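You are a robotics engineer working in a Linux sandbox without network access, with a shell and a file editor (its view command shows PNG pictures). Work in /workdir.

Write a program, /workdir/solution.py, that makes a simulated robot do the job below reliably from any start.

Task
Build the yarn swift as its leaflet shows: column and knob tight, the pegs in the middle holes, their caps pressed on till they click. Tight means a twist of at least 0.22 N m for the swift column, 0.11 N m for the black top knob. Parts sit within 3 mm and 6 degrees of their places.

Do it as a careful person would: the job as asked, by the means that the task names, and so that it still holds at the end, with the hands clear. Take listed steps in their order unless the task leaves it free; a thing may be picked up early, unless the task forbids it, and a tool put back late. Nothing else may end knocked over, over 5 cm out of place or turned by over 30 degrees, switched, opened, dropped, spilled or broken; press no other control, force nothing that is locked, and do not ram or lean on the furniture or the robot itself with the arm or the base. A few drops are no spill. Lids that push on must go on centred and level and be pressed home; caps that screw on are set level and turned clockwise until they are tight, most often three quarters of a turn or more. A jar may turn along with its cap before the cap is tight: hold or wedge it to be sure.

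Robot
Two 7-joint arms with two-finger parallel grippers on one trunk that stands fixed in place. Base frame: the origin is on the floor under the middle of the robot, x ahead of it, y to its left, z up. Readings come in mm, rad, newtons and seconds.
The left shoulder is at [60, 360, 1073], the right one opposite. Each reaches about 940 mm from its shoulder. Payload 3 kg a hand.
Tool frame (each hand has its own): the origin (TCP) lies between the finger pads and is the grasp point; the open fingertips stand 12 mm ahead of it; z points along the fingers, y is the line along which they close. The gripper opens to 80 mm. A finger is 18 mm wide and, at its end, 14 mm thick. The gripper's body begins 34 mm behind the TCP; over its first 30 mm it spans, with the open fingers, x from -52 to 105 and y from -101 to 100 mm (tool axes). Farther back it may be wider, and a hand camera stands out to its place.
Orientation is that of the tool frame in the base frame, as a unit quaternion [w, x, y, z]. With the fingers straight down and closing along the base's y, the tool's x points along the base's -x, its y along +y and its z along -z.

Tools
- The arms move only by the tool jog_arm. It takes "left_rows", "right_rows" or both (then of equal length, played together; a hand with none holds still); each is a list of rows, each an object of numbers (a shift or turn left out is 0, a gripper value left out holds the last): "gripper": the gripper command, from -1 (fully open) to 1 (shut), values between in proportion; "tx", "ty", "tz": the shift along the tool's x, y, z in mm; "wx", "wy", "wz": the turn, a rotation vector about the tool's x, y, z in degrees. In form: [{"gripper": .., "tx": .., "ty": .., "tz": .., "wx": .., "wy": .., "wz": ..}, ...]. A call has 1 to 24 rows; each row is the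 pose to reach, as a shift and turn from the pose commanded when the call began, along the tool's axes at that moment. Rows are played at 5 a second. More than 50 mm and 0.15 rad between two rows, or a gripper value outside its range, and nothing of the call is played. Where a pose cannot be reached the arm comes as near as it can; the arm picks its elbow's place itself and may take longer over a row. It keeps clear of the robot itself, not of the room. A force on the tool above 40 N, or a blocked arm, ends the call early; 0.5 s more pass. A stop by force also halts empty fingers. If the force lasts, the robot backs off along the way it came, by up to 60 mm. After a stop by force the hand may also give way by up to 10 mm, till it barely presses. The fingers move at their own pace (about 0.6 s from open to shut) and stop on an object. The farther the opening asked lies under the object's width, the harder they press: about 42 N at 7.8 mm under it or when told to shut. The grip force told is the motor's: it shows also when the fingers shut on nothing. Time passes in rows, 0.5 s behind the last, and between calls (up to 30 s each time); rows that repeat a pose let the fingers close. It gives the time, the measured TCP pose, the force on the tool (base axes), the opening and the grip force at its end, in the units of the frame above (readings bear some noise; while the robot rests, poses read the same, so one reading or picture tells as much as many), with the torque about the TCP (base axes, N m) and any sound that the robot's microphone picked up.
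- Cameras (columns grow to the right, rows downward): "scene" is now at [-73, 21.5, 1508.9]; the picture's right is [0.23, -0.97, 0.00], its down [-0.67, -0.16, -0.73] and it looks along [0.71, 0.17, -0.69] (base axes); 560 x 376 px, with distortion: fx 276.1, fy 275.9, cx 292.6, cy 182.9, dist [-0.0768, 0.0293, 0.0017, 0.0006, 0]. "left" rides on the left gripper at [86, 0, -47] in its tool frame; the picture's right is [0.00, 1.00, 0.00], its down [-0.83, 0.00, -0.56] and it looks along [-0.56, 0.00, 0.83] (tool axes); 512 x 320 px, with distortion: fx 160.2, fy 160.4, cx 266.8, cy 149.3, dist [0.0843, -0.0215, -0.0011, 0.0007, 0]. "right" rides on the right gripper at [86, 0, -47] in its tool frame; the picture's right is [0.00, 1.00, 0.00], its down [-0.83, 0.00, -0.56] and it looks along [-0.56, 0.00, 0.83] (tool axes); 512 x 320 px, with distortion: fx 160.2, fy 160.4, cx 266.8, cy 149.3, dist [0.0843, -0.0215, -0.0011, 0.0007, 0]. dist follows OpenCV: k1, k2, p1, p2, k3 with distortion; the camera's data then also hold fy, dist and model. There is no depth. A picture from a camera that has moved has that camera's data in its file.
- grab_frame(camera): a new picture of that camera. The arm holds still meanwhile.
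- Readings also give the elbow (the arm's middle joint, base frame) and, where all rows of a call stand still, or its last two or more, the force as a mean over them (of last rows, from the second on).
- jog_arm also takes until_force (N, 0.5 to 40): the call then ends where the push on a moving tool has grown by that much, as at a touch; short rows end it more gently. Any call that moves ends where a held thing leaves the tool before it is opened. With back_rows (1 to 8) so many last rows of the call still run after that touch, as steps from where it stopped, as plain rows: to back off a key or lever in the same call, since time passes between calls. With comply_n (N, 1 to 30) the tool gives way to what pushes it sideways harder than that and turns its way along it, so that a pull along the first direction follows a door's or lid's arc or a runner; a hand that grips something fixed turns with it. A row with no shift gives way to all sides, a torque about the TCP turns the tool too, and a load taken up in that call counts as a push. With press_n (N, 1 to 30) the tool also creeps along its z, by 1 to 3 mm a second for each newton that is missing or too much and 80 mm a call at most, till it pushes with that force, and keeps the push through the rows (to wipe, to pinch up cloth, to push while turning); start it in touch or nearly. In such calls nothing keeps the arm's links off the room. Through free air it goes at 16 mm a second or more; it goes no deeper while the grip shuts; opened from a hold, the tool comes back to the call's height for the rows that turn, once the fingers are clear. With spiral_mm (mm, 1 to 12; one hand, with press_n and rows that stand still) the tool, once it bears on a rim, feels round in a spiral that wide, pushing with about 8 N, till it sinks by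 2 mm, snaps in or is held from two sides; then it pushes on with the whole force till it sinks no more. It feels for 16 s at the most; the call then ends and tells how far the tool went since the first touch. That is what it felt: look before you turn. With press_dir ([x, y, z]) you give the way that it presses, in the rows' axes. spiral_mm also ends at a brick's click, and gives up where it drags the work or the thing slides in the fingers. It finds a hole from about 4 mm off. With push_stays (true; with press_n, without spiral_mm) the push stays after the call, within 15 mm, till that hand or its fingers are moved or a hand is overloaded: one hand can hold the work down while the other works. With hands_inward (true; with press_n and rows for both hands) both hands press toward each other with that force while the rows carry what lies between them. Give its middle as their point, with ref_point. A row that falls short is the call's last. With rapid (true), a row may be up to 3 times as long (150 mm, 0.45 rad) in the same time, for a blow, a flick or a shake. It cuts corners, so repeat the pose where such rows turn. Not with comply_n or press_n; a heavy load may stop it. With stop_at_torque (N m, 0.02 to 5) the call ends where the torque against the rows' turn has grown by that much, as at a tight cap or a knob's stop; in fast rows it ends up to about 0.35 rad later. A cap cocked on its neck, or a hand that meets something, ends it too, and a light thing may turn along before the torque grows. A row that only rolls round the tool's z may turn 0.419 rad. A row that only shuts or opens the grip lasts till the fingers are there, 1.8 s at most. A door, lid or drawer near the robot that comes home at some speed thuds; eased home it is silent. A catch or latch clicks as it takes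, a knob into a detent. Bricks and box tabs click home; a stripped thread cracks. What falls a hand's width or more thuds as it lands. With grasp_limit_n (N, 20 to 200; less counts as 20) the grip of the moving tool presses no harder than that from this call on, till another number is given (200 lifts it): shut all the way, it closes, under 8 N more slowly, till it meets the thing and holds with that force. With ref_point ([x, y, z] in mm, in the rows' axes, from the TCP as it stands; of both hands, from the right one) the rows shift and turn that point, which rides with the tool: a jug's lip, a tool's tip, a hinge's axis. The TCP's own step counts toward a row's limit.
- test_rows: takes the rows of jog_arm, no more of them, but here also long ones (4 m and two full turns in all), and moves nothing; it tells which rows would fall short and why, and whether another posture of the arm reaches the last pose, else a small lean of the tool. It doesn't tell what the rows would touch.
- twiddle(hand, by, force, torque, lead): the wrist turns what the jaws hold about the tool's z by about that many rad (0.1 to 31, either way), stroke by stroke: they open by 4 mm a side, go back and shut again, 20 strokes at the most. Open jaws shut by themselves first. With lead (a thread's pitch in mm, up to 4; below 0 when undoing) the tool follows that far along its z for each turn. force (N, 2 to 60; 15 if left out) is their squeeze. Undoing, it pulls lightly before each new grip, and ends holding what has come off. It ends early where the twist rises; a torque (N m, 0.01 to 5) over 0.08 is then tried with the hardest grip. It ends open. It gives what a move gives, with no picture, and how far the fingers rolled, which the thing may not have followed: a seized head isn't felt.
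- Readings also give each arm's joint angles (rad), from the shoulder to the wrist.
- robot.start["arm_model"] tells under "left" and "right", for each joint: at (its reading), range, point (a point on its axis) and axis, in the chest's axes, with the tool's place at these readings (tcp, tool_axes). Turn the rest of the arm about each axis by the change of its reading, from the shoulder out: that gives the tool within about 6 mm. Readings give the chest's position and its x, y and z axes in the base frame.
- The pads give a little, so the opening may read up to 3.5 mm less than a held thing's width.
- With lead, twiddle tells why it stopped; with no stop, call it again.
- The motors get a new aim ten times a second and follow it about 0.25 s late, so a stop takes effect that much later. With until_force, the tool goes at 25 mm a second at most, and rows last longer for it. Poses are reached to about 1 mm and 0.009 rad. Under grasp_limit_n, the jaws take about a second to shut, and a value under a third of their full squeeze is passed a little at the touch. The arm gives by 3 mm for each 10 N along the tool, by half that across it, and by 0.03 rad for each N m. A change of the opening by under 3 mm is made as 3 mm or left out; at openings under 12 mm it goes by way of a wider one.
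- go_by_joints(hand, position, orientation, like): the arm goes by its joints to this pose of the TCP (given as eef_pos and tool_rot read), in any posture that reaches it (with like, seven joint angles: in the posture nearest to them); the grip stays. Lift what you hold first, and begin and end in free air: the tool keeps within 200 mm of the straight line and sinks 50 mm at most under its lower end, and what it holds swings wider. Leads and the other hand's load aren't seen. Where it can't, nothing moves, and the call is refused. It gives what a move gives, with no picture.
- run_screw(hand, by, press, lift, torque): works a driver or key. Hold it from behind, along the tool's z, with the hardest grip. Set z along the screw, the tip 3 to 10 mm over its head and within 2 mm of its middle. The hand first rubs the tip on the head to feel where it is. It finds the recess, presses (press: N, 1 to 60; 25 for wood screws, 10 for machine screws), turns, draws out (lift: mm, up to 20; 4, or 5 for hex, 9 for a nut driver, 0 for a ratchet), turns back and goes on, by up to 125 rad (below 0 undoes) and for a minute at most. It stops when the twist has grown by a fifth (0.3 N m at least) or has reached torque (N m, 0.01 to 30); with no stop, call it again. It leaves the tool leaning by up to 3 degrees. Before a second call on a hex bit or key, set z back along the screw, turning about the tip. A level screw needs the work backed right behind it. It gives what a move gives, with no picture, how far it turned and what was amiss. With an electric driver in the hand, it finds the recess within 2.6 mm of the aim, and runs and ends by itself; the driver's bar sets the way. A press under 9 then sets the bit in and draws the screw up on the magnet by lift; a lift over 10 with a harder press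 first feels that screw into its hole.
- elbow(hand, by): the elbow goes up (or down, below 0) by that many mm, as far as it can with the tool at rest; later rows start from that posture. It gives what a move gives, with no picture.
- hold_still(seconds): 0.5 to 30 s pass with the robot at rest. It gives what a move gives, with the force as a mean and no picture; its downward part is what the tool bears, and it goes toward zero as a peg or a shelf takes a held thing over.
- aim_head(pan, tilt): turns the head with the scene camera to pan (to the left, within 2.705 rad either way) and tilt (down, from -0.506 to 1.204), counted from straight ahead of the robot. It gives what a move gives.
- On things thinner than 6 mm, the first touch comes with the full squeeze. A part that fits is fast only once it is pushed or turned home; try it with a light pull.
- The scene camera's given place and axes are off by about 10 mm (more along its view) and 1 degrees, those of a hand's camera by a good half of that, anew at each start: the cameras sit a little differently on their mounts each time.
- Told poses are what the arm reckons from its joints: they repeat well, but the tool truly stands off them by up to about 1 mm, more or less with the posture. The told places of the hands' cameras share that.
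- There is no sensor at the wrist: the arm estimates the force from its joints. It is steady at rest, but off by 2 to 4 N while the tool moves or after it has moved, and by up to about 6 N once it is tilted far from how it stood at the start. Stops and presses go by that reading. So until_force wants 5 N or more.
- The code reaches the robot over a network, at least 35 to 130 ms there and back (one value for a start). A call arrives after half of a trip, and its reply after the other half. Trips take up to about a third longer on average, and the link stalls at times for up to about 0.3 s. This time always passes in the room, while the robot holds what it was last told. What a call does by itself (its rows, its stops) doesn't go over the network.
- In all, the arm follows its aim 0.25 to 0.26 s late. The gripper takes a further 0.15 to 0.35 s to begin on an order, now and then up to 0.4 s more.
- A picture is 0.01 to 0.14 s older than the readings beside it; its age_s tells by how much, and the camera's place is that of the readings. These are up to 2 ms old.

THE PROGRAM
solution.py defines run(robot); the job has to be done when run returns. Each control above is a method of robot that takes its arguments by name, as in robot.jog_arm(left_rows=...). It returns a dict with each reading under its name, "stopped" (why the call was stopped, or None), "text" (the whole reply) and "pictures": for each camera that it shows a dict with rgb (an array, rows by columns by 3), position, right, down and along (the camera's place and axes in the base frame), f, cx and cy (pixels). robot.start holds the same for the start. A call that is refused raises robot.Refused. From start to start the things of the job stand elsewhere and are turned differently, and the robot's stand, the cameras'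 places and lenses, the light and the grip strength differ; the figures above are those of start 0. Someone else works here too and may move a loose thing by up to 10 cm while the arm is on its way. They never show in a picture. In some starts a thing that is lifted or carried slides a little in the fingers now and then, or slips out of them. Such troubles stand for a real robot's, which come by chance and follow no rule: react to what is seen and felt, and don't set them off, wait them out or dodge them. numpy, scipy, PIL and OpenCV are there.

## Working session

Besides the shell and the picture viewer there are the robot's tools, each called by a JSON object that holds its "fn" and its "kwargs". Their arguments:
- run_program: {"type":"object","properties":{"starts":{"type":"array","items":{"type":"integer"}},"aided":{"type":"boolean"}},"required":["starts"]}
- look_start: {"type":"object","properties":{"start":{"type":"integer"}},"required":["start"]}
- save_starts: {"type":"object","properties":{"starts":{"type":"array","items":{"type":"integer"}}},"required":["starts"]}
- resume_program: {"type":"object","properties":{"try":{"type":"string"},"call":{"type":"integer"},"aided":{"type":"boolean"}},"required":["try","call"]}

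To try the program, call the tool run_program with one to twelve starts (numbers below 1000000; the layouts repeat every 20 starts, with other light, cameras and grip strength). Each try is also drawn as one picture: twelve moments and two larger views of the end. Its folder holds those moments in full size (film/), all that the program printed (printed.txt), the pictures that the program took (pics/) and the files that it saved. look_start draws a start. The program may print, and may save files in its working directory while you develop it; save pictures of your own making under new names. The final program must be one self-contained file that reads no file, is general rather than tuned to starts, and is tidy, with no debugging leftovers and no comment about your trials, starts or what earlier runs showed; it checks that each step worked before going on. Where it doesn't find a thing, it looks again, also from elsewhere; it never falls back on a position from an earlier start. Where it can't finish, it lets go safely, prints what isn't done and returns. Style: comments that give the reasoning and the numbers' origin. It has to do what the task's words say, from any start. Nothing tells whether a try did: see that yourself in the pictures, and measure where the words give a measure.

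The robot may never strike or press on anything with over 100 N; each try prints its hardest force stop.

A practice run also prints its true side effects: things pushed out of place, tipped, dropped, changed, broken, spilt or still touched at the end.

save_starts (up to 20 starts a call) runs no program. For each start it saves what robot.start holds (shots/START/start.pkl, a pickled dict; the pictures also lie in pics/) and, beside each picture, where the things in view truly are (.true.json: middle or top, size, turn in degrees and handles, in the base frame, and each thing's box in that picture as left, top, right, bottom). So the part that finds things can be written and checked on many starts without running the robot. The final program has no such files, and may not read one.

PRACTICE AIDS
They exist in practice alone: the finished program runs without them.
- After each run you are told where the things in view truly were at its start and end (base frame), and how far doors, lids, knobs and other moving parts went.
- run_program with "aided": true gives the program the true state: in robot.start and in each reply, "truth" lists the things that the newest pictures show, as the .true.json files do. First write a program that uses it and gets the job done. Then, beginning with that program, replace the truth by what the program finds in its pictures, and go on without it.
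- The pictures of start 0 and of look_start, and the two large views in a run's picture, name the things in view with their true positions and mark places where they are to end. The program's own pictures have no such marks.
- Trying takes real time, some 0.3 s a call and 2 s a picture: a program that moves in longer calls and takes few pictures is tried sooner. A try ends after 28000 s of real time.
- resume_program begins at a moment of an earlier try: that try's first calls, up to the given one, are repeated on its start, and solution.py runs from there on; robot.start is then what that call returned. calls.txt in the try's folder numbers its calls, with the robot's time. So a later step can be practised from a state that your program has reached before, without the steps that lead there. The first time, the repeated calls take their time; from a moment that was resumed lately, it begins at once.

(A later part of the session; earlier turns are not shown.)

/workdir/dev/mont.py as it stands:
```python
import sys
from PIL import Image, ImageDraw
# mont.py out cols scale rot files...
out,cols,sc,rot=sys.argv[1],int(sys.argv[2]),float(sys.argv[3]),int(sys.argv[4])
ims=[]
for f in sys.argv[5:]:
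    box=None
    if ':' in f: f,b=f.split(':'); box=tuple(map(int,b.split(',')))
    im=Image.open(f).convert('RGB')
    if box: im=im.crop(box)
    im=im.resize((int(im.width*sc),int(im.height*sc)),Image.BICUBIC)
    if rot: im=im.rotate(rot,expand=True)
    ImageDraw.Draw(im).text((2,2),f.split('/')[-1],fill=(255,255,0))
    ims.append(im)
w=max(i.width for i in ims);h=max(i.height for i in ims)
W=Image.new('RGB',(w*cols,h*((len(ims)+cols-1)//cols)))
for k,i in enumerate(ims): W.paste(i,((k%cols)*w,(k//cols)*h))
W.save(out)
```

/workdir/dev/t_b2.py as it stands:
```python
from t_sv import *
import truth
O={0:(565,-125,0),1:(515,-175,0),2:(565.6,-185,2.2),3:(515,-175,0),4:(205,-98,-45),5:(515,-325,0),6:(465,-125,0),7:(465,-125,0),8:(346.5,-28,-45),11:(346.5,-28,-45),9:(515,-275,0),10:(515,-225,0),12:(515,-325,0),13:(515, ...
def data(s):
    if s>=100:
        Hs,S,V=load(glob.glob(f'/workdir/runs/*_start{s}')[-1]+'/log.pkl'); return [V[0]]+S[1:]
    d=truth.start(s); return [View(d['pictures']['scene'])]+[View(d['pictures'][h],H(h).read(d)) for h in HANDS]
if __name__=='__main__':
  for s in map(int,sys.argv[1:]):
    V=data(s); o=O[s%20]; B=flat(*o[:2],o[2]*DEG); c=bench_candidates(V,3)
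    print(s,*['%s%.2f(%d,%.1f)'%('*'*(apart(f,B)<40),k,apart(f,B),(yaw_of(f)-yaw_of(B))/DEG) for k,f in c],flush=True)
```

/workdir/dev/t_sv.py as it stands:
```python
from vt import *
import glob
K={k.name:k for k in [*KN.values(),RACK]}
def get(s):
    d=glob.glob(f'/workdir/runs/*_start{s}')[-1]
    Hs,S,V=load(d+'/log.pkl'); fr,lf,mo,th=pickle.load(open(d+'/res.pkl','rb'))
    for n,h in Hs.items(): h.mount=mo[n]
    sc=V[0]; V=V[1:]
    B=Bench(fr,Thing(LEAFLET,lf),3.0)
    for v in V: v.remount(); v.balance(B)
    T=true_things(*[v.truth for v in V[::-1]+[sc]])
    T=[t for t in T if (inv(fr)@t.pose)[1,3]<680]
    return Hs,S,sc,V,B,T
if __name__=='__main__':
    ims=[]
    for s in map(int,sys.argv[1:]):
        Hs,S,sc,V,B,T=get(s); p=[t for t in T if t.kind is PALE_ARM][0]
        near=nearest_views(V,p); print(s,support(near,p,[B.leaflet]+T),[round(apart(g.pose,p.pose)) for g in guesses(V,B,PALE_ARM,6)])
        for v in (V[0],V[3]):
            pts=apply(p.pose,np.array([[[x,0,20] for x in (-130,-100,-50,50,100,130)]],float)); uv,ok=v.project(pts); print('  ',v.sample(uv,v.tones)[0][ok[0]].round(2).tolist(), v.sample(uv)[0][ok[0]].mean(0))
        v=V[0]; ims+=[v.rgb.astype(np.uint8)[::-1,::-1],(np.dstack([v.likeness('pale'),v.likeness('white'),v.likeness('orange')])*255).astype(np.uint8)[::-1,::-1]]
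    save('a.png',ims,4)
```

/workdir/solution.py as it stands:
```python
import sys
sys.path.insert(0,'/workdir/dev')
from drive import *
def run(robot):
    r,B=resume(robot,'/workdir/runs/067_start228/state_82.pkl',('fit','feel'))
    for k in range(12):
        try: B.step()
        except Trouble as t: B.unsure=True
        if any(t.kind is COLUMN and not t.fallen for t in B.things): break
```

{"fn": "resume_program", "kwargs": {"try": "runs/067_start228", "call": 82, "aided": true}}

```text
start 228: the program ran to its end; ended at 535 s after 170 calls; force stops 0; side effects: none; picture: runs/068_start228/film.png
truly, at the start (base frame, mm): studded swift foot middle [760.0, 73.0, 762.0], turned -138.0 degrees; cross foot middle [634.0, -41.0, 756.0], turned -46.0 degrees; white bearing ring middle [674.0, 153.0, 748.0], turned 137.0 degrees; brass washer middle [634.0, 190.0, 747.0], turned -159.0 degrees; pale swift arm middle [867.0, 212.0, 755.0], turned -46.0 degrees; dark swift arm middle [930.0, 266.0, 755.0], turned -34.0 degrees; skein peg middle [503.0, -9.0, 791.0], turned -130.0 degrees; skein peg middle [535.0, -36.0, 791.0], turned -130.0 degrees; skein peg middle [568.0, -63.0, 791.0], turned -130.0 degrees; skein peg middle [600.0, -90.0, 791.0], turned -130.0 degrees; swift column middle [717.0, -261.0, 785.0], turned -154.0 degrees; black top knob middle [542.0, -167.0, 757.0], turned 67.0 degrees; green peg cap middle [582.0, 104.0, 754.0], turned 91.0 degrees; green peg cap middle [430.0, -3.0, 754.0], turned -164.0 degrees; green peg cap middle [754.0, -21.0, 754.0], turned -10.0 degrees; green peg cap middle [660.0, -165.0, 754.0], turned 19.0 degrees
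truly, at the end (base frame, mm): studded swift foot middle [600.0, 156.0, 762.0], turned -139.0 degrees; cross foot middle [634.0, -41.0, 756.0], turned -46.0 degrees; white bearing ring middle [674.0, 153.0, 748.0], turned 137.0 degrees; brass washer middle [743.0, 185.0, 747.0], turned -159.0 degrees; pale swift arm middle [828.0, 213.0, 755.0], turned -31.0 degrees; dark swift arm middle [930.0, 266.0, 755.0], turned -34.0 degrees; skein peg middle [503.0, -9.0, 791.0], turned -130.0 degrees; skein peg middle [535.0, -36.0, 791.0], turned -130.0 degrees; skein peg middle [568.0, -63.0, 791.0], turned -130.0 degrees; skein peg middle [600.0, -90.0, 791.0], turned -130.0 degrees; swift column middle [742.0, 16.0, 785.0], turned 62.0 degrees; black top knob middle [542.0, -167.0, 757.0], turned 67.0 degrees; green peg cap middle [459.0, -69.0, 754.0], turned 92.0 degrees; green peg cap middle [430.0, -3.0, 754.0], turned -164.0 degrees; green peg cap middle [601.0, -183.0, 754.0], turned -12.0 degrees; green peg cap middle [660.0, -165.0, 754.0], turned 19.0 degrees
```

```bash
cd /workdir; grep -v refit runs/068_start228/out.txt | tail -22 | cut -c1-170; grep -vE "refit|load |glide|swift |aim err|feel_in|pressed|twist|let_go" runs/067_start235/out.txt | sed -n 8,48p | cut -c1-190
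```

```text
#111 t=243 r carry green cap t0 283,291>290,70
   load green d[0.1 0.2 0.0] t0/1 in hand [-0.6 -0.1 13.2] 0.62*0.85/45
   load green d[0.3 0.4 -0.8] t0/1 in hand [-0.7 -0.0 15.9] 0.69*0.85/44
     glide z 16.1 lag -0.1 F[0.3 1.4 -0.1] op 22.6 
#129 t=275 l carry green cap t0 74,259>110,49
   load green d[-0.4 -0.9 0.0] in hand [0.2 0.2 13.1] 0.36*0.07/43
   load green d[-0.1 -0.6 -0.4] in hand [-0.4 0.2 13.1] 0.72*0.39/42
     glide z 12.8 lag -0.6 F[-2.0 -0.4 -0.1] op 22.6 
#148 t=307 l carry studded foot t0 221,363>50,309
   load studd d[0.4 0.4 -0.0] y0.5 in hand [-0.4 0.4 12.7] 0.67*0.61/163
   load studd d[-0.2 0.4 1.4] y-0.5 in hand [-0.6 0.4 12.7] 0.63*0.55/166
     glide z 13.3 lag 0.3 F[-0.1 -0.2 -2.2] op 35.5 
#164 t=340 r swivel column t0 399,64>300,316
   load colum d[9.5 -8.3 19.9] t90/90 in hand [46.4 23.0 0.0] 0.08*0.17/101
     glide z 17.6 lag 0.4 F[0.4 0.3 -0.8] op 8.9 
   #211 seek column -> ('colum d[0.8 0.1 20.9] t90/90', '[271.4 302.9 16.9]', 'fallen', False, '0.59*0.76/491')
   #211 stock; missing [] | tilted: [('swift column', [751.0, -5.0, 762.0], 90)]
#211 t=448 r carry column t8 280,341>250,309
   load colum d[0.3 1.0 22.0] t90/90 in hand [-58.0 0.4 7.1] 0.58*0.63/41
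     glide z 58.8 lag 0.1 F[1.4 0.6 -5.8] op 8.5 
   #252 seek column -> ('colum d[-0.1 -0.1 0.0]', '[249.6 310.5 40.0]', '', False, '0.55*0.76/562')
   #252 stock; missing [] | tilted: []
#107 t=238 l carry dark arm t0 241,555>250,590
     !#118 stopped in row 13: the held thing left the tool; the commanded pose is now the ['heard: thud', 'stopped in row 13: the held '] z 53 op 0.0
#118 TROUBLE Trouble('the left hand was stopped: stopped in row 13: the held thing left the tool; ') @ ['make', 'carry', 'set_down', 'go', 'move']
Trouble: the left hand was stopped: stopped in row 13: the held thing left the tool; .
   #145 seek dark arm -> ('dark  d[-0.7 0.1 0.0] y0.5', '[251.8 587.0 10.0]', '', False, '0.74*0.83/630')
   #145 stock; missing [] | tilted: []
#145 t=310 l carry black knob t10 272,242>269,430
#161 TROUBLE Trouble('no hand can get the studded foot to its seat') @ ['next_move']
Trouble: no hand can get the studded foot to its seat.
   #177 stock; missing [] | tilted: []
#177 t=376 l drag cross foot t20 151,172>129,230
#189 t=412 l carry cross foot t0 128,230>30,270
#207 t=440 l mount studded foot t0 194,312>180,260
     !#217 stopped in row 2: the held thing left the tool; the commanded pose is now the  ['stopped in row 2: the held t'] z 72 op 25.5
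#217 TROUBLE Trouble('the left hand was stopped: stopped in row 2: the held thing left the tool; ') @ ['make', 'mount', 'set_down', 'go', 'move']
Trouble: the left hand was stopped: stopped in row 2: the held thing left the tool; .
#219 TROUBLE Trouble('the studded foot slipped out of the fingers') @ ['free_hand', 'set_down', 'look_at_load', 'check_load']
Trouble: the studded foot slipped out of the fingers.
   #246 seek studded foot -> False
   #257 seek white ring -> False
   #283 seek studded foot -> False
   #293 seek white ring -> ('white d[0.0 0.7 0.0]', '[125.4 390.7 3.0]', '', False, '0.55*0.49/192')
   #318 seek studded foot -> ('studd d[-17.5 -0.0 39.5] y-0.3 t180/142', '[176.9 365.9 19.5]', 'fallen', False, '0.59*0.52/324')
#318 TROUBLE Trouble('no hand can get the studded foot to its seat') @ ['next_move']
Trouble: no hand can get the studded foot to its seat.
   #348 seek studded foot -> False
   #373 seek studded foot -> False
   #398 seek studded foot -> False
   #426 seek studded foot -> ('studd d[-1.4 -1.8 21.9] y-0.5 t14/142', '[193.0 364.1 23.6]', 'fallen', False, '0.28*0.42/603')
#426 t=908 l carry studded foot t14 192,361>210,330
#434 TROUBLE Trouble('the fingers closed to 10 mm on the studded foot') @ ['make', 'carry', 'take', 'grasp']
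Trouble: the fingers closed to 10 mm on the studded foot.
   #462 seek studded foot -> ('studd d[-0.9 -5.4 18.7] y0.0 t90/90', '[193.5 352.5 18.7]', 'fallen', False, '0.68*0.74/522')
#462 t=989 l tip studded foot t0 192,341>210,330
   #508 seek studded foot -> ('studd d[-0.4 -0.0 0.0] y-0.3', '[208.9 335.8 11.0]', '', False, '0.70*0.80/558')
   #508 stock; missing [] | tilted: []
#508 t=1081 l mount studded foot t0 208,335>179,260
#524 t=1112 l mount cross foot t0 30,269>179,260
#544 t=1137 finish cross foot
#551 t=1146 r mount column t0 249,70>180,259
#575 t=1187 finish column
```

```bash
cd /workdir; python3 dev/lint.py; awk 'length>100' dev/sol.py; cp dev/sol.py solution.py; grep -n -i -E "#.*\b(trial|tries|tried|earlier|layout|start [0-9]|debug|todo|runs?)\b" solution.py; grep -n "open(\|pickle\|truth\|import " solution.py; python3 -c "import solution"; rm -rf dev/src_069; cp -r src dev/src_069
```

```text
undefined ['self']
unused []
unused methods []
unknown attrs set()
5:import collections
6:import copy
7:import functools
8:import itertools
9:import math
10:from dataclasses import dataclass, field, replace
12:import cv2
13:import numpy as np
14:from numpy.linalg import inv
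15:from scipy.spatial.distance import cdist
16:from scipy.spatial.transform import Rotation
```

{"fn": "run_program", "kwargs": {"starts": [1012,1013,1014,1015,1016,1017,1018,1019,1020,1021,1022,1023]}}

```text
start 1012: the program ran to its end; ended at 1599 s after 786 calls; force stops 0; side effects: ys column on the floor; picture: runs/069_start1012/film.png
truly, at the start (base frame, mm): studded swift foot middle [687.0, 10.0, 762.0], turned -99.0 degrees; cross foot middle [660.0, -149.0, 756.0], turned -2.0 degrees; white bearing ring middle [565.0, 24.0, 748.0], turned 41.0 degrees; brass washer middle [747.0, 319.0, 747.0], turned 146.0 degrees; pale swift arm middle [714.0, 199.0, 755.0], turned 6.0 degrees; dark swift arm middle [706.0, 264.0, 755.0], turned 2.0 degrees; skein peg middle [582.0, -207.0, 791.0], turned -90.0 degrees; skein peg middle [624.0, -207.0, 791.0], turned -90.0 degrees; skein peg middle [666.0, -207.0, 791.0], turned -90.0 degrees; skein peg middle [708.0, -207.0, 791.0], turned -90.0 degrees; swift column middle [718.0, -282.0, 785.0], turned -78.0 degrees; black top knob middle [761.0, -82.0, 757.0], turned -76.0 degrees; green peg cap middle [554.0, -277.0, 754.0], turned -9.0 degrees; green peg cap middle [615.0, -264.0, 754.0], turned -74.0 degrees; green peg cap middle [845.0, -85.0, 754.0], turned 19.0 degrees; green peg cap middle [846.0, -227.0, 754.0], turned -161.0 degrees
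truly, at the end (base frame, mm): studded swift foot middle [683.0, 36.0, 762.0], turned -120.0 degrees; cross foot middle [683.0, 36.0, 756.0], turned 151.0 degrees; white bearing ring middle [565.0, 24.0, 748.0], turned 41.0 degrees; brass washer middle [747.0, 319.0, 747.0], turned 146.0 degrees; pale swift arm middle [685.0, 205.0, 755.0], turned 6.0 degrees; dark swift arm middle [706.0, 264.0, 755.0], turned 2.0 degrees; skein peg middle [582.0, -207.0, 791.0], turned -90.0 degrees; skein peg middle [624.0, -207.0, 791.0], turned -90.0 degrees; skein peg middle [666.0, -207.0, 791.0], turned -90.0 degrees; skein peg middle [708.0, -207.0, 791.0], turned -90.0 degrees; swift column middle [256.0, 71.0, 17.0], turned 128.0 degrees; black top knob middle [785.0, -236.0, 757.0], turned -76.0 degrees; green peg cap middle [554.0, -277.0, 754.0], turned -9.0 degrees; green peg cap middle [615.0, -264.0, 754.0], turned -74.0 degrees; green peg cap middle [544.0, -36.0, 754.0], turned 19.0 degrees; green peg cap middle [824.0, -196.0, 754.0], turned -161.0 degrees
Trouble: the cross foot doesn't go flush.
Trouble: the right hand was stopped: stopped in row 4 (right hand): the held thing left the tool; the commanded pose is now the measured one.
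Trouble: the column is nowhere to be seen.
Trouble: the column is nowhere to be seen.
Trouble: the column is nowhere to be seen.
Trouble: the column is nowhere to be seen.
Trouble: the column is nowhere to be seen.
Not done: the column isn't on; the white ring isn't on; the pale arm isn't on; the dark arm isn't on; the brass washer isn't on; the black knob isn't on; the peg isn't on; the peg isn't on; the peg isn't on; the peg isn't on; the green cap isn't on; the green cap isn't on; the green cap isn't on; the green cap isn't on.

start 1013: the program ran to its end; ended at 1126 s after 797 calls; force stops 0; side effects: none; picture: runs/069_start1013/film.png
truly, at the start (base frame, mm): studded swift foot middle [670.0, 110.0, 762.0], turned -176.0 degrees; cross foot middle [744.0, 30.0, 756.0], turned -5.0 degrees; white bearing ring middle [712.0, 185.0, 748.0], turned 65.0 degrees; brass washer middle [605.0, -40.0, 747.0], turned 70.0 degrees; pale swift arm middle [699.0, 266.0, 755.0], turned 1.0 degrees; dark swift arm middle [712.0, 328.0, 755.0], turned -2.0 degrees; skein peg middle [597.0, -139.0, 791.0], turned -69.0 degrees; skein peg middle [637.0, -123.0, 791.0], turned -69.0 degrees; skein peg middle [676.0, -108.0, 791.0], turned -69.0 degrees; skein peg middle [715.0, -93.0, 791.0], turned -69.0 degrees; swift column middle [794.0, -42.0, 785.0], turned 145.0 degrees; black top knob middle [780.0, -129.0, 757.0], turned -111.0 degrees; green peg cap middle [533.0, -14.0, 754.0], turned 5.0 degrees; green peg cap middle [673.0, -197.0, 754.0], turned -114.0 degrees; green peg cap middle [895.0, -225.0, 754.0], turned -136.0 degrees; green peg cap middle [842.0, -184.0, 754.0], turned 115.0 degrees
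truly, at the end (base frame, mm): studded swift foot middle [665.0, 107.0, 762.0], turned -166.0 degrees; cross foot middle [664.0, 107.0, 756.0], turned -76.0 degrees; brass washer middle [665.0, 107.0, 835.0], turned 69.0 degrees; pale swift arm middle [664.0, 108.0, 823.0], turned 13.0 degrees; dark swift arm middle [664.0, 108.0, 823.0], turned -77.0 degrees; skein peg middle [690.0, -5.0, 861.0], turned -61.0 degrees; skein peg middle [552.0, 80.0, 861.0], turned 88.0 degrees; skein peg middle [639.0, 219.0, 861.0], turned -179.0 degrees; skein peg middle [776.0, 135.0, 861.0], turned 59.0 degrees; swift column middle [665.0, 107.0, 807.0], turned 6.0 degrees; black top knob middle [665.0, 107.0, 851.0], turned -9.0 degrees; green peg cap middle [776.0, 135.0, 902.0], turned -25.0 degrees; green peg cap middle [552.0, 80.0, 902.0], turned -147.0 degrees; green peg cap middle [639.0, 219.0, 902.0], turned -107.0 degrees; green peg cap middle [690.0, -5.0, 902.0], turned -21.0 degrees; blue tension roller middle [540.0, 529.0, 757.0], turned -90.0 degrees
The column takes a twist of 0.34 N m.
The black knob takes a twist of 0.42 N m.
The yarn swift is built.

start 1014: the program ran to its end; ended at 1100 s after 766 calls; force stops 0; side effects: none; picture: runs/069_start1014/film.png
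truly, at the start (base frame, mm): studded swift foot middle [740.0, 38.0, 762.0], turned 159.0 degrees; cross foot middle [563.0, 99.0, 756.0], turned 96.0 degrees; white bearing ring middle [784.0, 264.0, 748.0], turned 57.0 degrees; brass washer middle [590.0, 260.0, 747.0], turned 78.0 degrees; pale swift arm middle [707.0, 343.0, 755.0], turned 1.0 degrees; dark swift arm middle [799.0, 437.0, 755.0], turned -175.0 degrees; skein peg middle [582.0, -57.0, 791.0], turned -90.0 degrees; skein peg middle [624.0, -57.0, 791.0], turned -90.0 degrees; skein peg middle [666.0, -57.0, 791.0], turned -90.0 degrees; skein peg middle [708.0, -57.0, 791.0], turned -90.0 degrees; swift column middle [818.0, 134.0, 785.0], turned -105.0 degrees; black top knob middle [729.0, -135.0, 757.0], turned 91.0 degrees; green peg cap middle [569.0, -120.0, 754.0], turned 160.0 degrees; green peg cap middle [640.0, -139.0, 754.0], turned 4.0 degrees; green peg cap middle [843.0, -108.0, 754.0], turned 130.0 degrees; green peg cap middle [777.0, -88.0, 754.0], turned 61.0 degrees
truly, at the end (base frame, mm): studded swift foot middle [701.0, 129.0, 762.0], turned 55.0 degrees; cross foot middle [701.0, 129.0, 756.0], turned 146.0 degrees; brass washer middle [700.0, 129.0, 835.0], turned 119.0 degrees; pale swift arm middle [700.0, 129.0, 823.0], turned -125.0 degrees; dark swift arm middle [700.0, 129.0, 823.0], turned 147.0 degrees; skein peg middle [796.0, 66.0, 861.0], turned -149.0 degrees; skein peg middle [634.0, 35.0, 861.0], turned 121.0 degrees; skein peg middle [604.0, 193.0, 861.0], turned 99.0 degrees; skein peg middle [766.0, 223.0, 861.0], turned -21.0 degrees; swift column middle [701.0, 129.0, 807.0], turned -59.0 degrees; black top knob middle [701.0, 129.0, 851.0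], turned -138.0 degrees; green peg cap middle [796.0, 66.0, 902.0], turned -144.0 degrees; green peg cap middle [766.0, 223.0, 902.0], turned -30.0 degrees; green peg cap middle [634.0, 35.0, 902.0], turned 129.0 degrees; green peg cap middle [604.0, 192.0, 902.0], turned 100.0 degrees; black end cap middle [548.0, 573.0, 751.0], turned -90.0 degrees
The column takes a twist of 0.45 N m.
Trouble: there is no room to turn the black knob.
The black knob takes a twist of 0.38 N m.
The yarn swift is built.

start 1015: the program ran to its end; ended at 1141 s after 788 calls; force stops 0; side effects: none; picture: runs/069_start1015/film.png
truly, at the start (base frame, mm): studded swift foot middle [709.0, 37.0, 762.0], turned 2.0 degrees; cross foot middle [666.0, -102.0, 756.0], turned -2.0 degrees; white bearing ring middle [640.0, 115.0, 748.0], turned -145.0 degrees; brass washer middle [727.0, 174.0, 747.0], turned -138.0 degrees; pale swift arm middle [690.0, 227.0, 755.0], turned 3.0 degrees; dark swift arm middle [693.0, 326.0, 755.0], turned 7.0 degrees; skein peg middle [577.0, -161.0, 791.0], turned -90.0 degrees; skein peg middle [619.0, -161.0, 791.0], turned -90.0 degrees; skein peg middle [661.0, -161.0, 791.0], turned -90.0 degrees; skein peg middle [703.0, -161.0, 791.0], turned -90.0 degrees; swift column middle [830.0, -125.0, 785.0], turned -118.0 degrees; black top knob middle [787.0, -32.0, 757.0], turned -39.0 degrees; green peg cap middle [573.0, -238.0, 754.0], turned 30.0 degrees; green peg cap middle [633.0, -220.0, 754.0], turned -116.0 degrees; green peg cap middle [835.0, -202.0, 754.0], turned 55.0 degrees; green peg cap middle [821.0, -252.0, 754.0], turned -121.0 degrees
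truly, at the end (base frame, mm): studded swift foot middle [697.0, -13.0, 762.0], turned -48.0 degrees; cross foot middle [697.0, -13.0, 756.0], turned 42.0 degrees; brass washer middle [697.0, -13.0, 835.0], turned -153.0 degrees; pale swift arm middle [697.0, -13.0, 823.0], turned -46.0 degrees; dark swift arm middle [697.0, -13.0, 823.0], turned -136.0 degrees; skein peg middle [617.0, 69.0, 861.0], turned -151.0 degrees; skein peg middle [614.0, -94.0, 861.0], turned -180.0 degrees; skein peg middle [780.0, 66.0, 861.0], turned -32.0 degrees; skein peg middle [777.0, -96.0, 861.0], turned -29.0 degrees; swift column middle [697.0, -13.0, 807.0], turned 27.0 degrees; black top knob middle [697.0, -13.0, 851.0], turned 137.0 degrees; green peg cap middle [780.0, 66.0, 902.0], turned -46.0 degrees; green peg cap middle [777.0, -96.0, 902.0], turned -110.0 degrees; green peg cap middle [614.0, -94.0, 902.0], turned 24.0 degrees; green peg cap middle [617.0, 69.0, 902.0], turned -13.0 degrees; blue tension roller middle [540.0, 529.0, 757.0], turned -90.0 degrees
The column takes a twist of 0.30 N m.
The black knob takes a twist of 0.51 N m.
The yarn swift is built.

start 1016: the program ran to its end; ended at 1356 s after 882 calls; force stops 0; side effects: none; picture: runs/069_start1016/film.png
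truly, at the start (base frame, mm): studded swift foot middle [782.0, 67.0, 762.0], turned 110.0 degrees; cross foot middle [734.0, -96.0, 756.0], turned -3.0 degrees; white bearing ring middle [646.0, 135.0, 748.0], turned -92.0 degrees; brass washer middle [626.0, 70.0, 747.0], turned -140.0 degrees; pale swift arm middle [700.0, 260.0, 755.0], turned 1.0 degrees; dark swift arm middle [721.0, 320.0, 755.0], turned -3.0 degrees; skein peg middle [595.0, -165.0, 791.0], turned -89.0 degrees; skein peg middle [637.0, -164.0, 791.0], turned -89.0 degrees; skein peg middle [679.0, -163.0, 791.0], turned -89.0 degrees; skein peg middle [721.0, -162.0, 791.0], turned -89.0 degrees; swift column middle [780.0, -179.0, 785.0], turned -125.0 degrees; black top knob middle [851.0, -158.0, 757.0], turned 86.0 degrees; green peg cap middle [570.0, 34.0, 754.0], turned 0.0 degrees; green peg cap middle [640.0, -212.0, 754.0], turned -95.0 degrees; green peg cap middle [718.0, -222.0, 754.0], turned -31.0 degrees; green peg cap middle [903.0, -197.0, 754.0], turned 144.0 degrees
truly, at the end (base frame, mm): studded swift foot middle [652.0, 27.0, 762.0], turned -153.0 degrees; cross foot middle [651.0, 27.0, 756.0], turned 117.0 degrees; brass washer middle [651.0, 27.0, 835.0], turned -80.0 degrees; pale swift arm middle [651.0, 27.0, 823.0], turned -153.0 degrees; dark swift arm middle [651.0, 27.0, 823.0], turned -61.0 degrees; skein peg middle [706.0, -73.0, 861.0], turned -60.0 degrees; skein peg middle [753.0, 79.0, 861.0], turned 103.0 degrees; skein peg middle [549.0, -25.0, 861.0], turned -108.0 degrees; skein peg middle [595.0, 128.0, 861.0], turned -106.0 degrees; swift column middle [652.0, 27.0, 807.0], turned 12.0 degrees; black top knob middle [652.0, 27.0, 851.0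], turned -96.0 degrees; green peg cap middle [753.0, 79.0, 902.0], turned -67.0 degrees; green peg cap middle [549.0, -25.0, 902.0], turned -159.0 degrees; green peg cap middle [595.0, 128.0, 902.0], turned 28.0 degrees; green peg cap middle [706.0, -73.0, 902.0], turned -82.0 degrees; blue tension roller middle [540.0, 529.0, 757.0], turned -90.0 degrees
Trouble: the left hand was stopped: stopped in row 11 (left hand): the held thing left the tool; the commanded pose is now the measured one.
The column takes a twist of 0.46 N m.
The black knob takes a twist of 0.32 N m.
The yarn swift is built.

start 1017: the program ran to its end; ended at 1331 s after 879 calls; force stops 0; side effects: none; picture: runs/069_start1017/film.png
truly, at the start (base frame, mm): studded swift foot middle [707.0, 198.0, 762.0], turned -84.0 degrees; cross foot middle [746.0, 2.0, 756.0], turned -2.0 degrees; white bearing ring middle [617.0, 265.0, 748.0], turned -137.0 degrees; brass washer middle [593.0, 163.0, 747.0], turned -119.0 degrees; pale swift arm middle [715.0, 350.0, 755.0], turned 0.0 degrees; dark swift arm middle [697.0, 438.0, 755.0], turned -2.0 degrees; skein peg middle [602.0, -59.0, 791.0], turned -89.0 degrees; skein peg middle [644.0, -58.0, 791.0], turned -89.0 degrees; skein peg middle [686.0, -57.0, 791.0], turned -89.0 degrees; skein peg middle [728.0, -57.0, 791.0], turned -89.0 degrees; swift column middle [823.0, 94.0, 785.0], turned 46.0 degrees; black top knob middle [908.0, -109.0, 757.0], turned -25.0 degrees; green peg cap middle [567.0, 43.0, 754.0], turned -74.0 degrees; green peg cap middle [703.0, -135.0, 754.0], turned -88.0 degrees; green peg cap middle [771.0, 279.0, 754.0], turned -137.0 degrees; green peg cap middle [844.0, -131.0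, 754.0], turned 154.0 degrees
truly, at the end (base frame, mm): studded swift foot middle [664.0, 174.0, 762.0], turned -89.0 degrees; cross foot middle [663.0, 174.0, 756.0], turned 2.0 degrees; brass washer middle [663.0, 174.0, 835.0], turned 149.0 degrees; pale swift arm middle [663.0, 174.0, 823.0], turned -90.0 degrees; dark swift arm middle [663.0, 174.0, 823.0], turned 0.0 degrees; skein peg middle [663.0, 289.0, 861.0], turned -167.0 degrees; skein peg middle [548.0, 174.0, 861.0], turned -43.0 degrees; skein peg middle [663.0, 58.0, 861.0], turned -134.0 degrees; skein peg middle [778.0, 173.0, 861.0], turned -17.0 degrees; swift column middle [664.0, 174.0, 807.0], turned 128.0 degrees; black top knob middle [664.0, 174.0, 851.0], turned 26.0 degrees; green peg cap middle [663.0, 289.0, 902.0], turned 140.0 degrees; green peg cap middle [548.0, 174.0, 902.0], turned 32.0 degrees; green peg cap middle [778.0, 173.0, 902.0], turned -92.0 degrees; green peg cap middle [663.0, 58.0, 902.0], turned -174.0 degrees; black end cap middle [548.0, 573.0, 751.0], turned -90.0 degrees
Trouble: the black knob doesn't show where it should be.
Trouble: the black knob doesn't show where it should be.
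The column takes a twist of 0.49 N m.
Trouble: no hand can get the dark arm to its seat.
The black knob takes a twist of 0.34 N m.
The yarn swift is built.

start 1018: the program ran to its end; ended at 1176 s after 797 calls; force stops 0; side effects: none; picture: runs/069_start1018/film.png
truly, at the start (base frame, mm): studded swift foot middle [654.0, 139.0, 762.0], turned 124.0 degrees; cross foot middle [709.0, -37.0, 756.0], turned -11.0 degrees; white bearing ring middle [818.0, 212.0, 748.0], turned 150.0 degrees; brass washer middle [522.0, 193.0, 747.0], turned 45.0 degrees; pale swift arm middle [692.0, 311.0, 755.0], turned 1.0 degrees; dark swift arm middle [703.0, 381.0, 755.0], turned -6.0 degrees; skein peg middle [583.0, -115.0, 791.0], turned -88.0 degrees; skein peg middle [625.0, -113.0, 791.0], turned -88.0 degrees; skein peg middle [667.0, -112.0, 791.0], turned -88.0 degrees; skein peg middle [709.0, -110.0, 791.0], turned -88.0 degrees; swift column middle [929.0, -133.0, 785.0], turned -164.0 degrees; black top knob middle [771.0, 86.0, 757.0], turned -176.0 degrees; green peg cap middle [530.0, 24.0, 754.0], turned 171.0 degrees; green peg cap middle [662.0, -182.0, 754.0], turned -76.0 degrees; green peg cap middle [818.0, -173.0, 754.0], turned -44.0 degrees; green peg cap middle [743.0, -198.0, 754.0], turned 33.0 degrees
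truly, at the end (base frame, mm): studded swift foot middle [684.0, 119.0, 762.0], turned -169.0 degrees; cross foot middle [684.0, 119.0, 756.0], turned -78.0 degrees; brass washer middle [684.0, 118.0, 835.0], turned 40.0 degrees; pale swift arm middle [684.0, 118.0, 823.0], turned 13.0 degrees; dark swift arm middle [684.0, 118.0, 823.0], turned -79.0 degrees; skein peg middle [707.0, 5.0, 861.0], turned -78.0 degrees; skein peg middle [662.0, 231.0, 861.0], turned -144.0 degrees; skein peg middle [796.0, 144.0, 861.0], turned -47.0 degrees; skein peg middle [572.0, 92.0, 861.0], turned -127.0 degrees; swift column middle [684.0, 119.0, 807.0], turned -22.0 degrees; black top knob middle [684.0, 119.0, 851.0], turned -88.0 degrees; green peg cap middle [662.0, 231.0, 902.0], turned -175.0 degrees; green peg cap middle [572.0, 92.0, 902.0], turned -124.0 degrees; green peg cap middle [796.0, 144.0, 902.0], turned -31.0 degrees; green peg cap middle [707.0, 5.0, 902.0], turned 74.0 degrees; black end cap middle [548.0, 523.0, 751.0], turned -90.0 degrees
The column takes a twist of 0.37 N m.
The black knob takes a twist of 0.37 N m.
The yarn swift is built.

start 1019: the program ran to its end; ended at 1251 s after 834 calls; force stops 0; side effects: none; picture: runs/069_start1019/film.png
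truly, at the start (base frame, mm): studded swift foot middle [581.0, 241.0, 762.0], turned -80.0 degrees; cross foot middle [600.0, 80.0, 756.0], turned -1.0 degrees; white bearing ring middle [687.0, 142.0, 748.0], turned 165.0 degrees; brass washer middle [509.0, 293.0, 747.0], turned 59.0 degrees; pale swift arm middle [613.0, 399.0, 755.0], turned 3.0 degrees; dark swift arm middle [716.0, 488.0, 755.0], turned -8.0 degrees; skein peg middle [528.0, -16.0, 791.0], turned -86.0 degrees; skein peg middle [570.0, -13.0, 791.0], turned -86.0 degrees; skein peg middle [612.0, -9.0, 791.0], turned -86.0 degrees; skein peg middle [654.0, -6.0, 791.0], turned -86.0 degrees; swift column middle [855.0, -49.0, 785.0], turned -2.0 degrees; black top knob middle [788.0, -68.0, 757.0], turned -92.0 degrees; green peg cap middle [448.0, 220.0, 754.0], turned -57.0 degrees; green peg cap middle [563.0, -82.0, 754.0], turned -55.0 degrees; green peg cap middle [727.0, 13.0, 754.0], turned -152.0 degrees; green peg cap middle [731.0, -35.0, 754.0], turned -100.0 degrees
truly, at the end (base frame, mm): studded swift foot middle [555.0, 215.0, 762.0], turned -32.0 degrees; cross foot middle [555.0, 215.0, 756.0], turned -121.0 degrees; brass washer middle [554.0, 214.0, 835.0], turned 86.0 degrees; pale swift arm middle [554.0, 214.0, 823.0], turned -30.0 degrees; dark swift arm middle [554.0, 214.0, 823.0], turned -120.0 degrees; skein peg middle [455.0, 273.0, 861.0], turned -97.0 degrees; skein peg middle [497.0, 115.0, 861.0], turned -164.0 degrees; skein peg middle [653.0, 157.0, 861.0], turned -105.0 degrees; skein peg middle [611.0, 315.0, 861.0], turned -123.0 degrees; swift column middle [555.0, 215.0, 807.0], turned -129.0 degrees; black top knob middle [555.0, 215.0,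 851.0], turned 87.0 degrees; green peg cap middle [611.0, 315.0, 902.0], turned -74.0 degrees; green peg cap middle [653.0, 157.0, 902.0], turned 5.0 degrees; green peg cap middle [497.0, 115.0, 902.0], turned 75.0 degrees; green peg cap middle [455.0, 273.0, 902.0], turned 167.0 degrees; geared spindle middle [525.0, 600.0, 794.0], turned -90.0 degrees
Trouble: the cross foot doesn't show where it should be.
The column takes a twist of 0.41 N m.
The black knob takes a twist of 0.25 N m.
The yarn swift is built.

start 1020: the program ran to its end; ended at 1275 s after 839 calls; force stops 0; side effects: none; picture: runs/069_start1020/film.png
truly, at the start (base frame, mm): studded swift foot middle [769.0, 238.0, 762.0], turned -93.0 degrees; cross foot middle [708.0, 55.0, 756.0], turned -3.0 degrees; white bearing ring middle [684.0, 258.0, 748.0], turned 171.0 degrees; brass washer middle [853.0, 336.0, 747.0], turned -160.0 degrees; pale swift arm middle [757.0, 399.0, 755.0], turned -1.0 degrees; dark swift arm middle [785.0, 500.0, 755.0], turned -2.0 degrees; skein peg middle [630.0, -11.0, 791.0], turned -90.0 degrees; skein peg middle [672.0, -11.0, 791.0], turned -90.0 degrees; skein peg middle [714.0, -11.0, 791.0], turned -90.0 degrees; skein peg middle [756.0, -11.0, 791.0], turned -90.0 degrees; swift column middle [849.0, 219.0, 785.0], turned -177.0 degrees; black top knob middle [853.0, 124.0, 757.0], turned 175.0 degrees; green peg cap middle [630.0, -67.0, 754.0], turned -38.0 degrees; green peg cap middle [752.0, -55.0, 754.0], turned -97.0 degrees; green peg cap middle [866.0, -49.0, 754.0], turned -98.0 degrees; green peg cap middle [895.0, 64.0, 754.0], turned 88.0 degrees
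truly, at the end (base frame, mm): studded swift foot middle [721.0, 171.0, 762.0], turned -16.0 degrees; cross foot middle [721.0, 171.0, 756.0], turned -105.0 degrees; brass washer middle [721.0, 171.0, 835.0], turned 170.0 degrees; pale swift arm middle [721.0, 171.0, 823.0], turned -16.0 degrees; dark swift arm middle [721.0, 171.0, 823.0], turned -105.0 degrees; skein peg middle [752.0, 282.0, 861.0], turned 149.0 degrees; skein peg middle [832.0, 139.0, 861.0], turned -167.0 degrees; skein peg middle [691.0, 60.0, 861.0], turned -150.0 degrees; skein peg middle [610.0, 202.0, 861.0], turned -89.0 degrees; swift column middle [721.0, 171.0, 807.0], turned -50.0 degrees; black top knob middle [721.0, 171.0, 851.0], turned -18.0 degrees; green peg cap middle [832.0, 139.0, 902.0], turned 22.0 degrees; green peg cap middle [610.0, 202.0, 902.0], turned -19.0 degrees; green peg cap middle [691.0, 60.0, 902.0], turned -130.0 degrees; green peg cap middle [752.0, 282.0, 902.0], turned 147.0 degrees; black end cap middle [598.0, 623.0, 751.0], turned -90.0 degrees
The column takes a twist of 0.35 N m.
The black knob takes a twist of 0.32 N m.
Trouble: no hand can get the peg to its seat.
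The yarn swift is built.

start 1021: the program ran to its end; ended at 1151 s after 809 calls; force stops 0; side effects: none; picture: runs/069_start1021/film.png
truly, at the start (base frame, mm): studded swift foot middle [696.0, 176.0, 762.0], turned -91.0 degrees; cross foot middle [674.0, 4.0, 756.0], turned -4.0 degrees; white bearing ring middle [822.0, 254.0, 748.0], turned 108.0 degrees; brass washer middle [759.0, 295.0, 747.0], turned 153.0 degrees; pale swift arm middle [710.0, 351.0, 755.0], turned 3.0 degrees; dark swift arm middle [700.0, 450.0, 755.0], turned 4.0 degrees; skein peg middle [582.0, -57.0, 791.0], turned -90.0 degrees; skein peg middle [624.0, -57.0, 791.0], turned -90.0 degrees; skein peg middle [666.0, -57.0, 791.0], turned -90.0 degrees; skein peg middle [708.0, -57.0, 791.0], turned -90.0 degrees; swift column middle [843.0, -74.0, 785.0], turned -160.0 degrees; black top knob middle [793.0, 94.0, 757.0], turned -171.0 degrees; green peg cap middle [582.0, -117.0, 754.0], turned -46.0 degrees; green peg cap middle [640.0, -115.0, 754.0], turned -100.0 degrees; green peg cap middle [781.0, -65.0, 754.0], turned 30.0 degrees; green peg cap middle [899.0, -86.0, 754.0], turned 94.0 degrees
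truly, at the end (base frame, mm): studded swift foot middle [701.0, 165.0, 762.0], turned -153.0 degrees; cross foot middle [701.0, 165.0, 756.0], turned -62.0 degrees; brass washer middle [701.0, 165.0, 835.0], turned -90.0 degrees; pale swift arm middle [701.0, 166.0, 823.0], turned -151.0 degrees; dark swift arm middle [701.0, 165.0, 823.0], turned -61.0 degrees; skein peg middle [757.0, 65.0, 861.0], turned -47.0 degrees; skein peg middle [601.0, 110.0, 861.0], turned 132.0 degrees; skein peg middle [646.0, 266.0, 861.0], turned -136.0 degrees; skein peg middle [801.0, 221.0, 861.0], turned -47.0 degrees; swift column middle [701.0, 165.0, 807.0], turned -37.0 degrees; black top knob middle [701.0, 165.0, 851.0], turned -112.0 degrees; green peg cap middle [801.0, 221.0, 902.0], turned 104.0 degrees; green peg cap middle [646.0, 266.0, 902.0], turned -71.0 degrees; green peg cap middle [601.0, 110.0, 902.0], turned -17.0 degrees; green peg cap middle [757.0, 65.0, 902.0], turned 106.0 degrees; black end cap middle [548.0, 573.0, 751.0], turned -90.0 degrees
The column takes a twist of 0.39 N m.
The black knob takes a twist of 0.36 N m.
The yarn swift is built.

start 1022: the program ran to its end; ended at 1080 s after 699 calls; force stops 1, the hardest at 40 N; side effects: none; picture: runs/069_start1022/film.png
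truly, at the start (base frame, mm): studded swift foot middle [818.0, 260.0, 762.0], turned -110.0 degrees; cross foot middle [695.0, 108.0, 756.0], turned -97.0 degrees; white bearing ring middle [650.0, 331.0, 748.0], turned 20.0 degrees; brass washer middle [626.0, 130.0, 747.0], turned 121.0 degrees; pale swift arm middle [729.0, 461.0, 755.0], turned 2.0 degrees; dark swift arm middle [765.0, 410.0, 755.0], turned 0.0 degrees; skein peg middle [627.0, -49.0, 791.0], turned -94.0 degrees; skein peg middle [669.0, -52.0, 791.0], turned -94.0 degrees; skein peg middle [711.0, -55.0, 791.0], turned -94.0 degrees; skein peg middle [753.0, -58.0, 791.0], turned -94.0 degrees; swift column middle [867.0, 70.0, 785.0], turned -131.0 degrees; black top knob middle [909.0, -101.0, 757.0], turned -96.0 degrees; green peg cap middle [604.0, -136.0, 754.0], turned -177.0 degrees; green peg cap middle [784.0, -106.0, 754.0], turned -113.0 degrees; green peg cap middle [856.0, -137.0, 754.0], turned 0.0 degrees; green peg cap middle [771.0, 2.0, 754.0], turned 2.0 degrees
truly, at the end (base frame, mm): studded swift foot middle [705.0, 212.0, 762.0], turned -73.0 degrees; cross foot middle [705.0, 212.0, 756.0], turned 17.0 degrees; white bearing ring middle [706.0, 212.0, 810.0], turned -22.0 degrees; brass washer middle [649.0, 70.0, 747.0], turned 120.0 degrees; pale swift arm middle [729.0, 461.0, 755.0], turned 2.0 degrees; dark swift arm middle [779.0, 394.0, 755.0], turned 15.0 degrees; skein peg middle [627.0, -49.0, 791.0], turned -94.0 degrees; skein peg middle [669.0, -52.0, 791.0], turned -94.0 degrees; skein peg middle [711.0, -55.0, 791.0], turned -94.0 degrees; skein peg middle [753.0, -58.0, 791.0], turned -94.0 degrees; swift column middle [705.0, 212.0, 807.0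], turned 10.0 degrees; black top knob middle [594.0, 29.0, 757.0], turned -111.0 degrees; green peg cap middle [604.0, -136.0, 754.0], turned -177.0 degrees; green peg cap middle [784.0, -106.0, 754.0], turned -113.0 degrees; green peg cap middle [657.0, -130.0, 754.0], turned 15.0 degrees; green peg cap middle [589.0, 89.0, 754.0], turned -13.0 degrees
Trouble: the peg doesn't show where it should be.
The column takes a twist of 0.57 N m.
Trouble: no hand can get the pale arm to its seat.
Trouble: no hand can get the pale arm to its seat.
Trouble: the fingers closed to 30 mm on the column.
Trouble: no hand can get the pale arm to its seat.
Trouble: no hand can get the pale arm to its seat.
Trouble: the peg doesn't show where it should be.
Trouble: no hand can get the pale arm to its seat.
Not done: the pale arm isn't on; the dark arm isn't on; the brass washer isn't on; the black knob isn't on; the peg isn't on; the peg isn't on; the peg isn't on; the peg isn't on; the green cap isn't on; the green cap isn't on; the green cap isn't on; the green cap isn't on.

start 1023: the program ran to its end; ended at 1275 s after 882 calls; force stops 0; side effects: none; picture: runs/069_start1023/film.png
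truly, at the start (base frame, mm): studded swift foot middle [729.0, 203.0, 762.0], turned -86.0 degrees; cross foot middle [708.0, -2.0, 756.0], turned -2.0 degrees; white bearing ring middle [617.0, 270.0, 748.0], turned -38.0 degrees; brass washer middle [593.0, 113.0, 747.0], turned 156.0 degrees; pale swift arm middle [688.0, 362.0, 755.0], turned -180.0 degrees; dark swift arm middle [695.0, 424.0, 755.0], turned -5.0 degrees; skein peg middle [582.0, -57.0, 791.0], turned -90.0 degrees; skein peg middle [624.0, -57.0, 791.0], turned -90.0 degrees; skein peg middle [666.0, -57.0, 791.0], turned -90.0 degrees; skein peg middle [708.0, -57.0, 791.0], turned -90.0 degrees; swift column middle [911.0, -107.0, 785.0], turned 27.0 degrees; black top knob middle [830.0, 109.0, 757.0], turned 169.0 degrees; green peg cap middle [669.0, 92.0, 754.0], turned 117.0 degrees; green peg cap middle [561.0, -111.0, 754.0], turned -91.0 degrees; green peg cap middle [654.0, -108.0, 754.0], turned 84.0 degrees; green peg cap middle [788.0, -125.0, 754.0], turned -174.0 degrees
truly, at the end (base frame, mm): studded swift foot middle [667.0, 168.0, 762.0], turned -18.0 degrees; cross foot middle [667.0, 168.0, 756.0], turned -107.0 degrees; brass washer middle [667.0, 168.0, 835.0], turned 109.0 degrees; pale swift arm middle [667.0, 168.0, 823.0], turned 163.0 degrees; dark swift arm middle [667.0, 168.0, 823.0], turned -107.0 degrees; skein peg middle [700.0, 278.0, 861.0], turned -3.0 degrees; skein peg middle [778.0, 136.0, 861.0], turned 30.0 degrees; skein peg middle [634.0, 58.0, 861.0], turned -123.0 degrees; skein peg middle [557.0, 201.0, 861.0], turned -93.0 degrees; swift column middle [667.0, 168.0, 807.0], turned -161.0 degrees; black top knob middle [667.0, 168.0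, 851.0], turned 22.0 degrees; green peg cap middle [700.0, 278.0, 902.0], turned -142.0 degrees; green peg cap middle [557.0, 201.0, 902.0], turned -16.0 degrees; green peg cap middle [778.0, 136.0, 902.0], turned 163.0 degrees; green peg cap middle [634.0, 58.0, 902.0], turned -132.0 degrees; black end cap middle [548.0, 573.0, 751.0], turned -90.0 degrees
Trouble: the black knob doesn't show where it should be.
The column takes a twist of 0.36 N m.
The black knob takes a twist of 0.25 N m.
The yarn swift is built.
```

```bash
cd /workdir; ls -d runs/*_start{102,122,142,162,182,202} 2>/dev/null; ls runs/040_start202/state_* | head -3; sed -n 1,40p dev/t_plan.py; cat dev/pl.sh
```

```text
runs/024_start122
runs/026_start142
runs/036_start162
runs/038_start162
runs/039_start182
runs/040_start202
runs/040_start202/state_0.pkl
runs/040_start202/state_104.pkl
runs/040_start202/state_124.pkl
from t_sv import *
from t_b2 import O
import os
class R0:
    def __init__(s,d): s.start=d
def layout(s):
    f=f'lay{s%20}.pkl'
    if not os.path.exists(f):
        d=glob.glob(f'/workdir/runs/*_start{120+s%20}')[-1]; L=pickle.load(open(d+'/log.pkl','rb')); o=O[s%20]; fr=flat(*o[:2],o[2]*DEG)
        T=[t for t in true_things(*[x[2].get('truth') for x in L[::-1]]) if (inv(fr)@t.pose)[1,3]<680]
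        pickle.dump((fr,[(t.kind.name,t.pose) for t in T],{k:v for k,v in L[0][2].items() if k!='pictures'}),open(f,'wb'))
    fr,T,st=pickle.load(open(f,'rb')); T=[Thing(K[n],p) for n,p in T]
    P=np.array([t.place for t in T if t.kind is PEG])
    return Bench(fr,leaflet_on(fr,13*DEG),2.0),[Hand(R0(st),h) for h in HANDS],[rack_of(T)],T
def show(B,m):
    f=lambda p:'%d,%d'%tuple((inv(B.frame)@p)[:2,3])
    if m.how=='mount': return m.hand.name[0].upper()
    return '[%s %s %s t%d %s>%s]'%(m.hand.name[0],m.how,m.thing.kind.name[:5],round(180-tilt_of(m.start)/DEG),f(m.thing.pose),f(m.target.pose))
CL={'orange':(230,120,30),'pale':(240,220,150),'brown':(120,60,40),'white':(255,255,255),'black':(0,0,0),'brass':(200,170,0),'green':(0,170,0),None:(220,220,220)}
def picture(B,things,site=None,moves=(),k=.55):
    im=np.full((int(560*k),int(720*k),3),110,np.uint8); P=lambda p:tuple(((np.array([695,510])-apply(inv(B.frame),p)[[1,0]])*k).astype(int).tolist())
    cv2.rectangle(im,P(apply(B.frame,(0,0,0))),P(apply(B.frame,(500,670,0))),(150,150,150),-1)
    def dr(t,th):
        l,w,_=t.kind.size
        if t.kind.is_bar or t.kind is LEAFLET:
            c=np.array([P(apply(t.pose,(a*l/2,b*w/2,0))) for a,b in((1,1),(1,-1),(-1,-1),(-1,1))]); cv2.fillConvexPoly(im,c,CL[t.kind.colour]) if th<0 else cv2.polylines(im,[c],True,CL[t.kind.colour],1)
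        else: cv2.circle(im,P(t.place),int(w/2*k),CL[t.kind.colour],th)
    for t in [B.leaflet]+things: dr(t,-1)
    if site is not None:
        for t in seats_at(site):
            if t.kind.is_bar: dr(t,1)
    for m in moves:
        if m.how!='mount': dr(m.target,1); cv2.line(im,P(m.thing.place),P(m.target.place),(255,0,0) if m.hand.name=='left' else (0,0,255),1)
    return im
if __name__=='__main__':
  for s in map(int,sys.argv[1:]):
    B,hands,fixed,T=layout(s); t0=time.time(); site=choose_site(B,hands,fixed,T); t1=time.time()-t0; moves=[]
    if site is None: print(s,len(T),'NO SITE %.0fs'%t1,flush=True)
    else:
        moves=Plan(B,hands,fixed,T,seats_at(site)).rehearse(20); r=inv(B.frame)@site
export OMP_NUM_THREADS=1; (timeout 540 python3 t_plan.py 0 2 4 6 8 10 12 14 16 18 > /tmp/a.txt 2>&1 &  timeout 540 python3 t_plan.py 1 3 5 7 9 11 13 15 17 19 > /tmp/b.txt 2>&1; wait); cat /tmp/a.txt /tmp/b.txt | sort -n | sed 's/ carry / /g; s/ t0 / /g'; python3 mont.py /workdir/view/a.png 5 1 0 ../view/p[01]?.png
```

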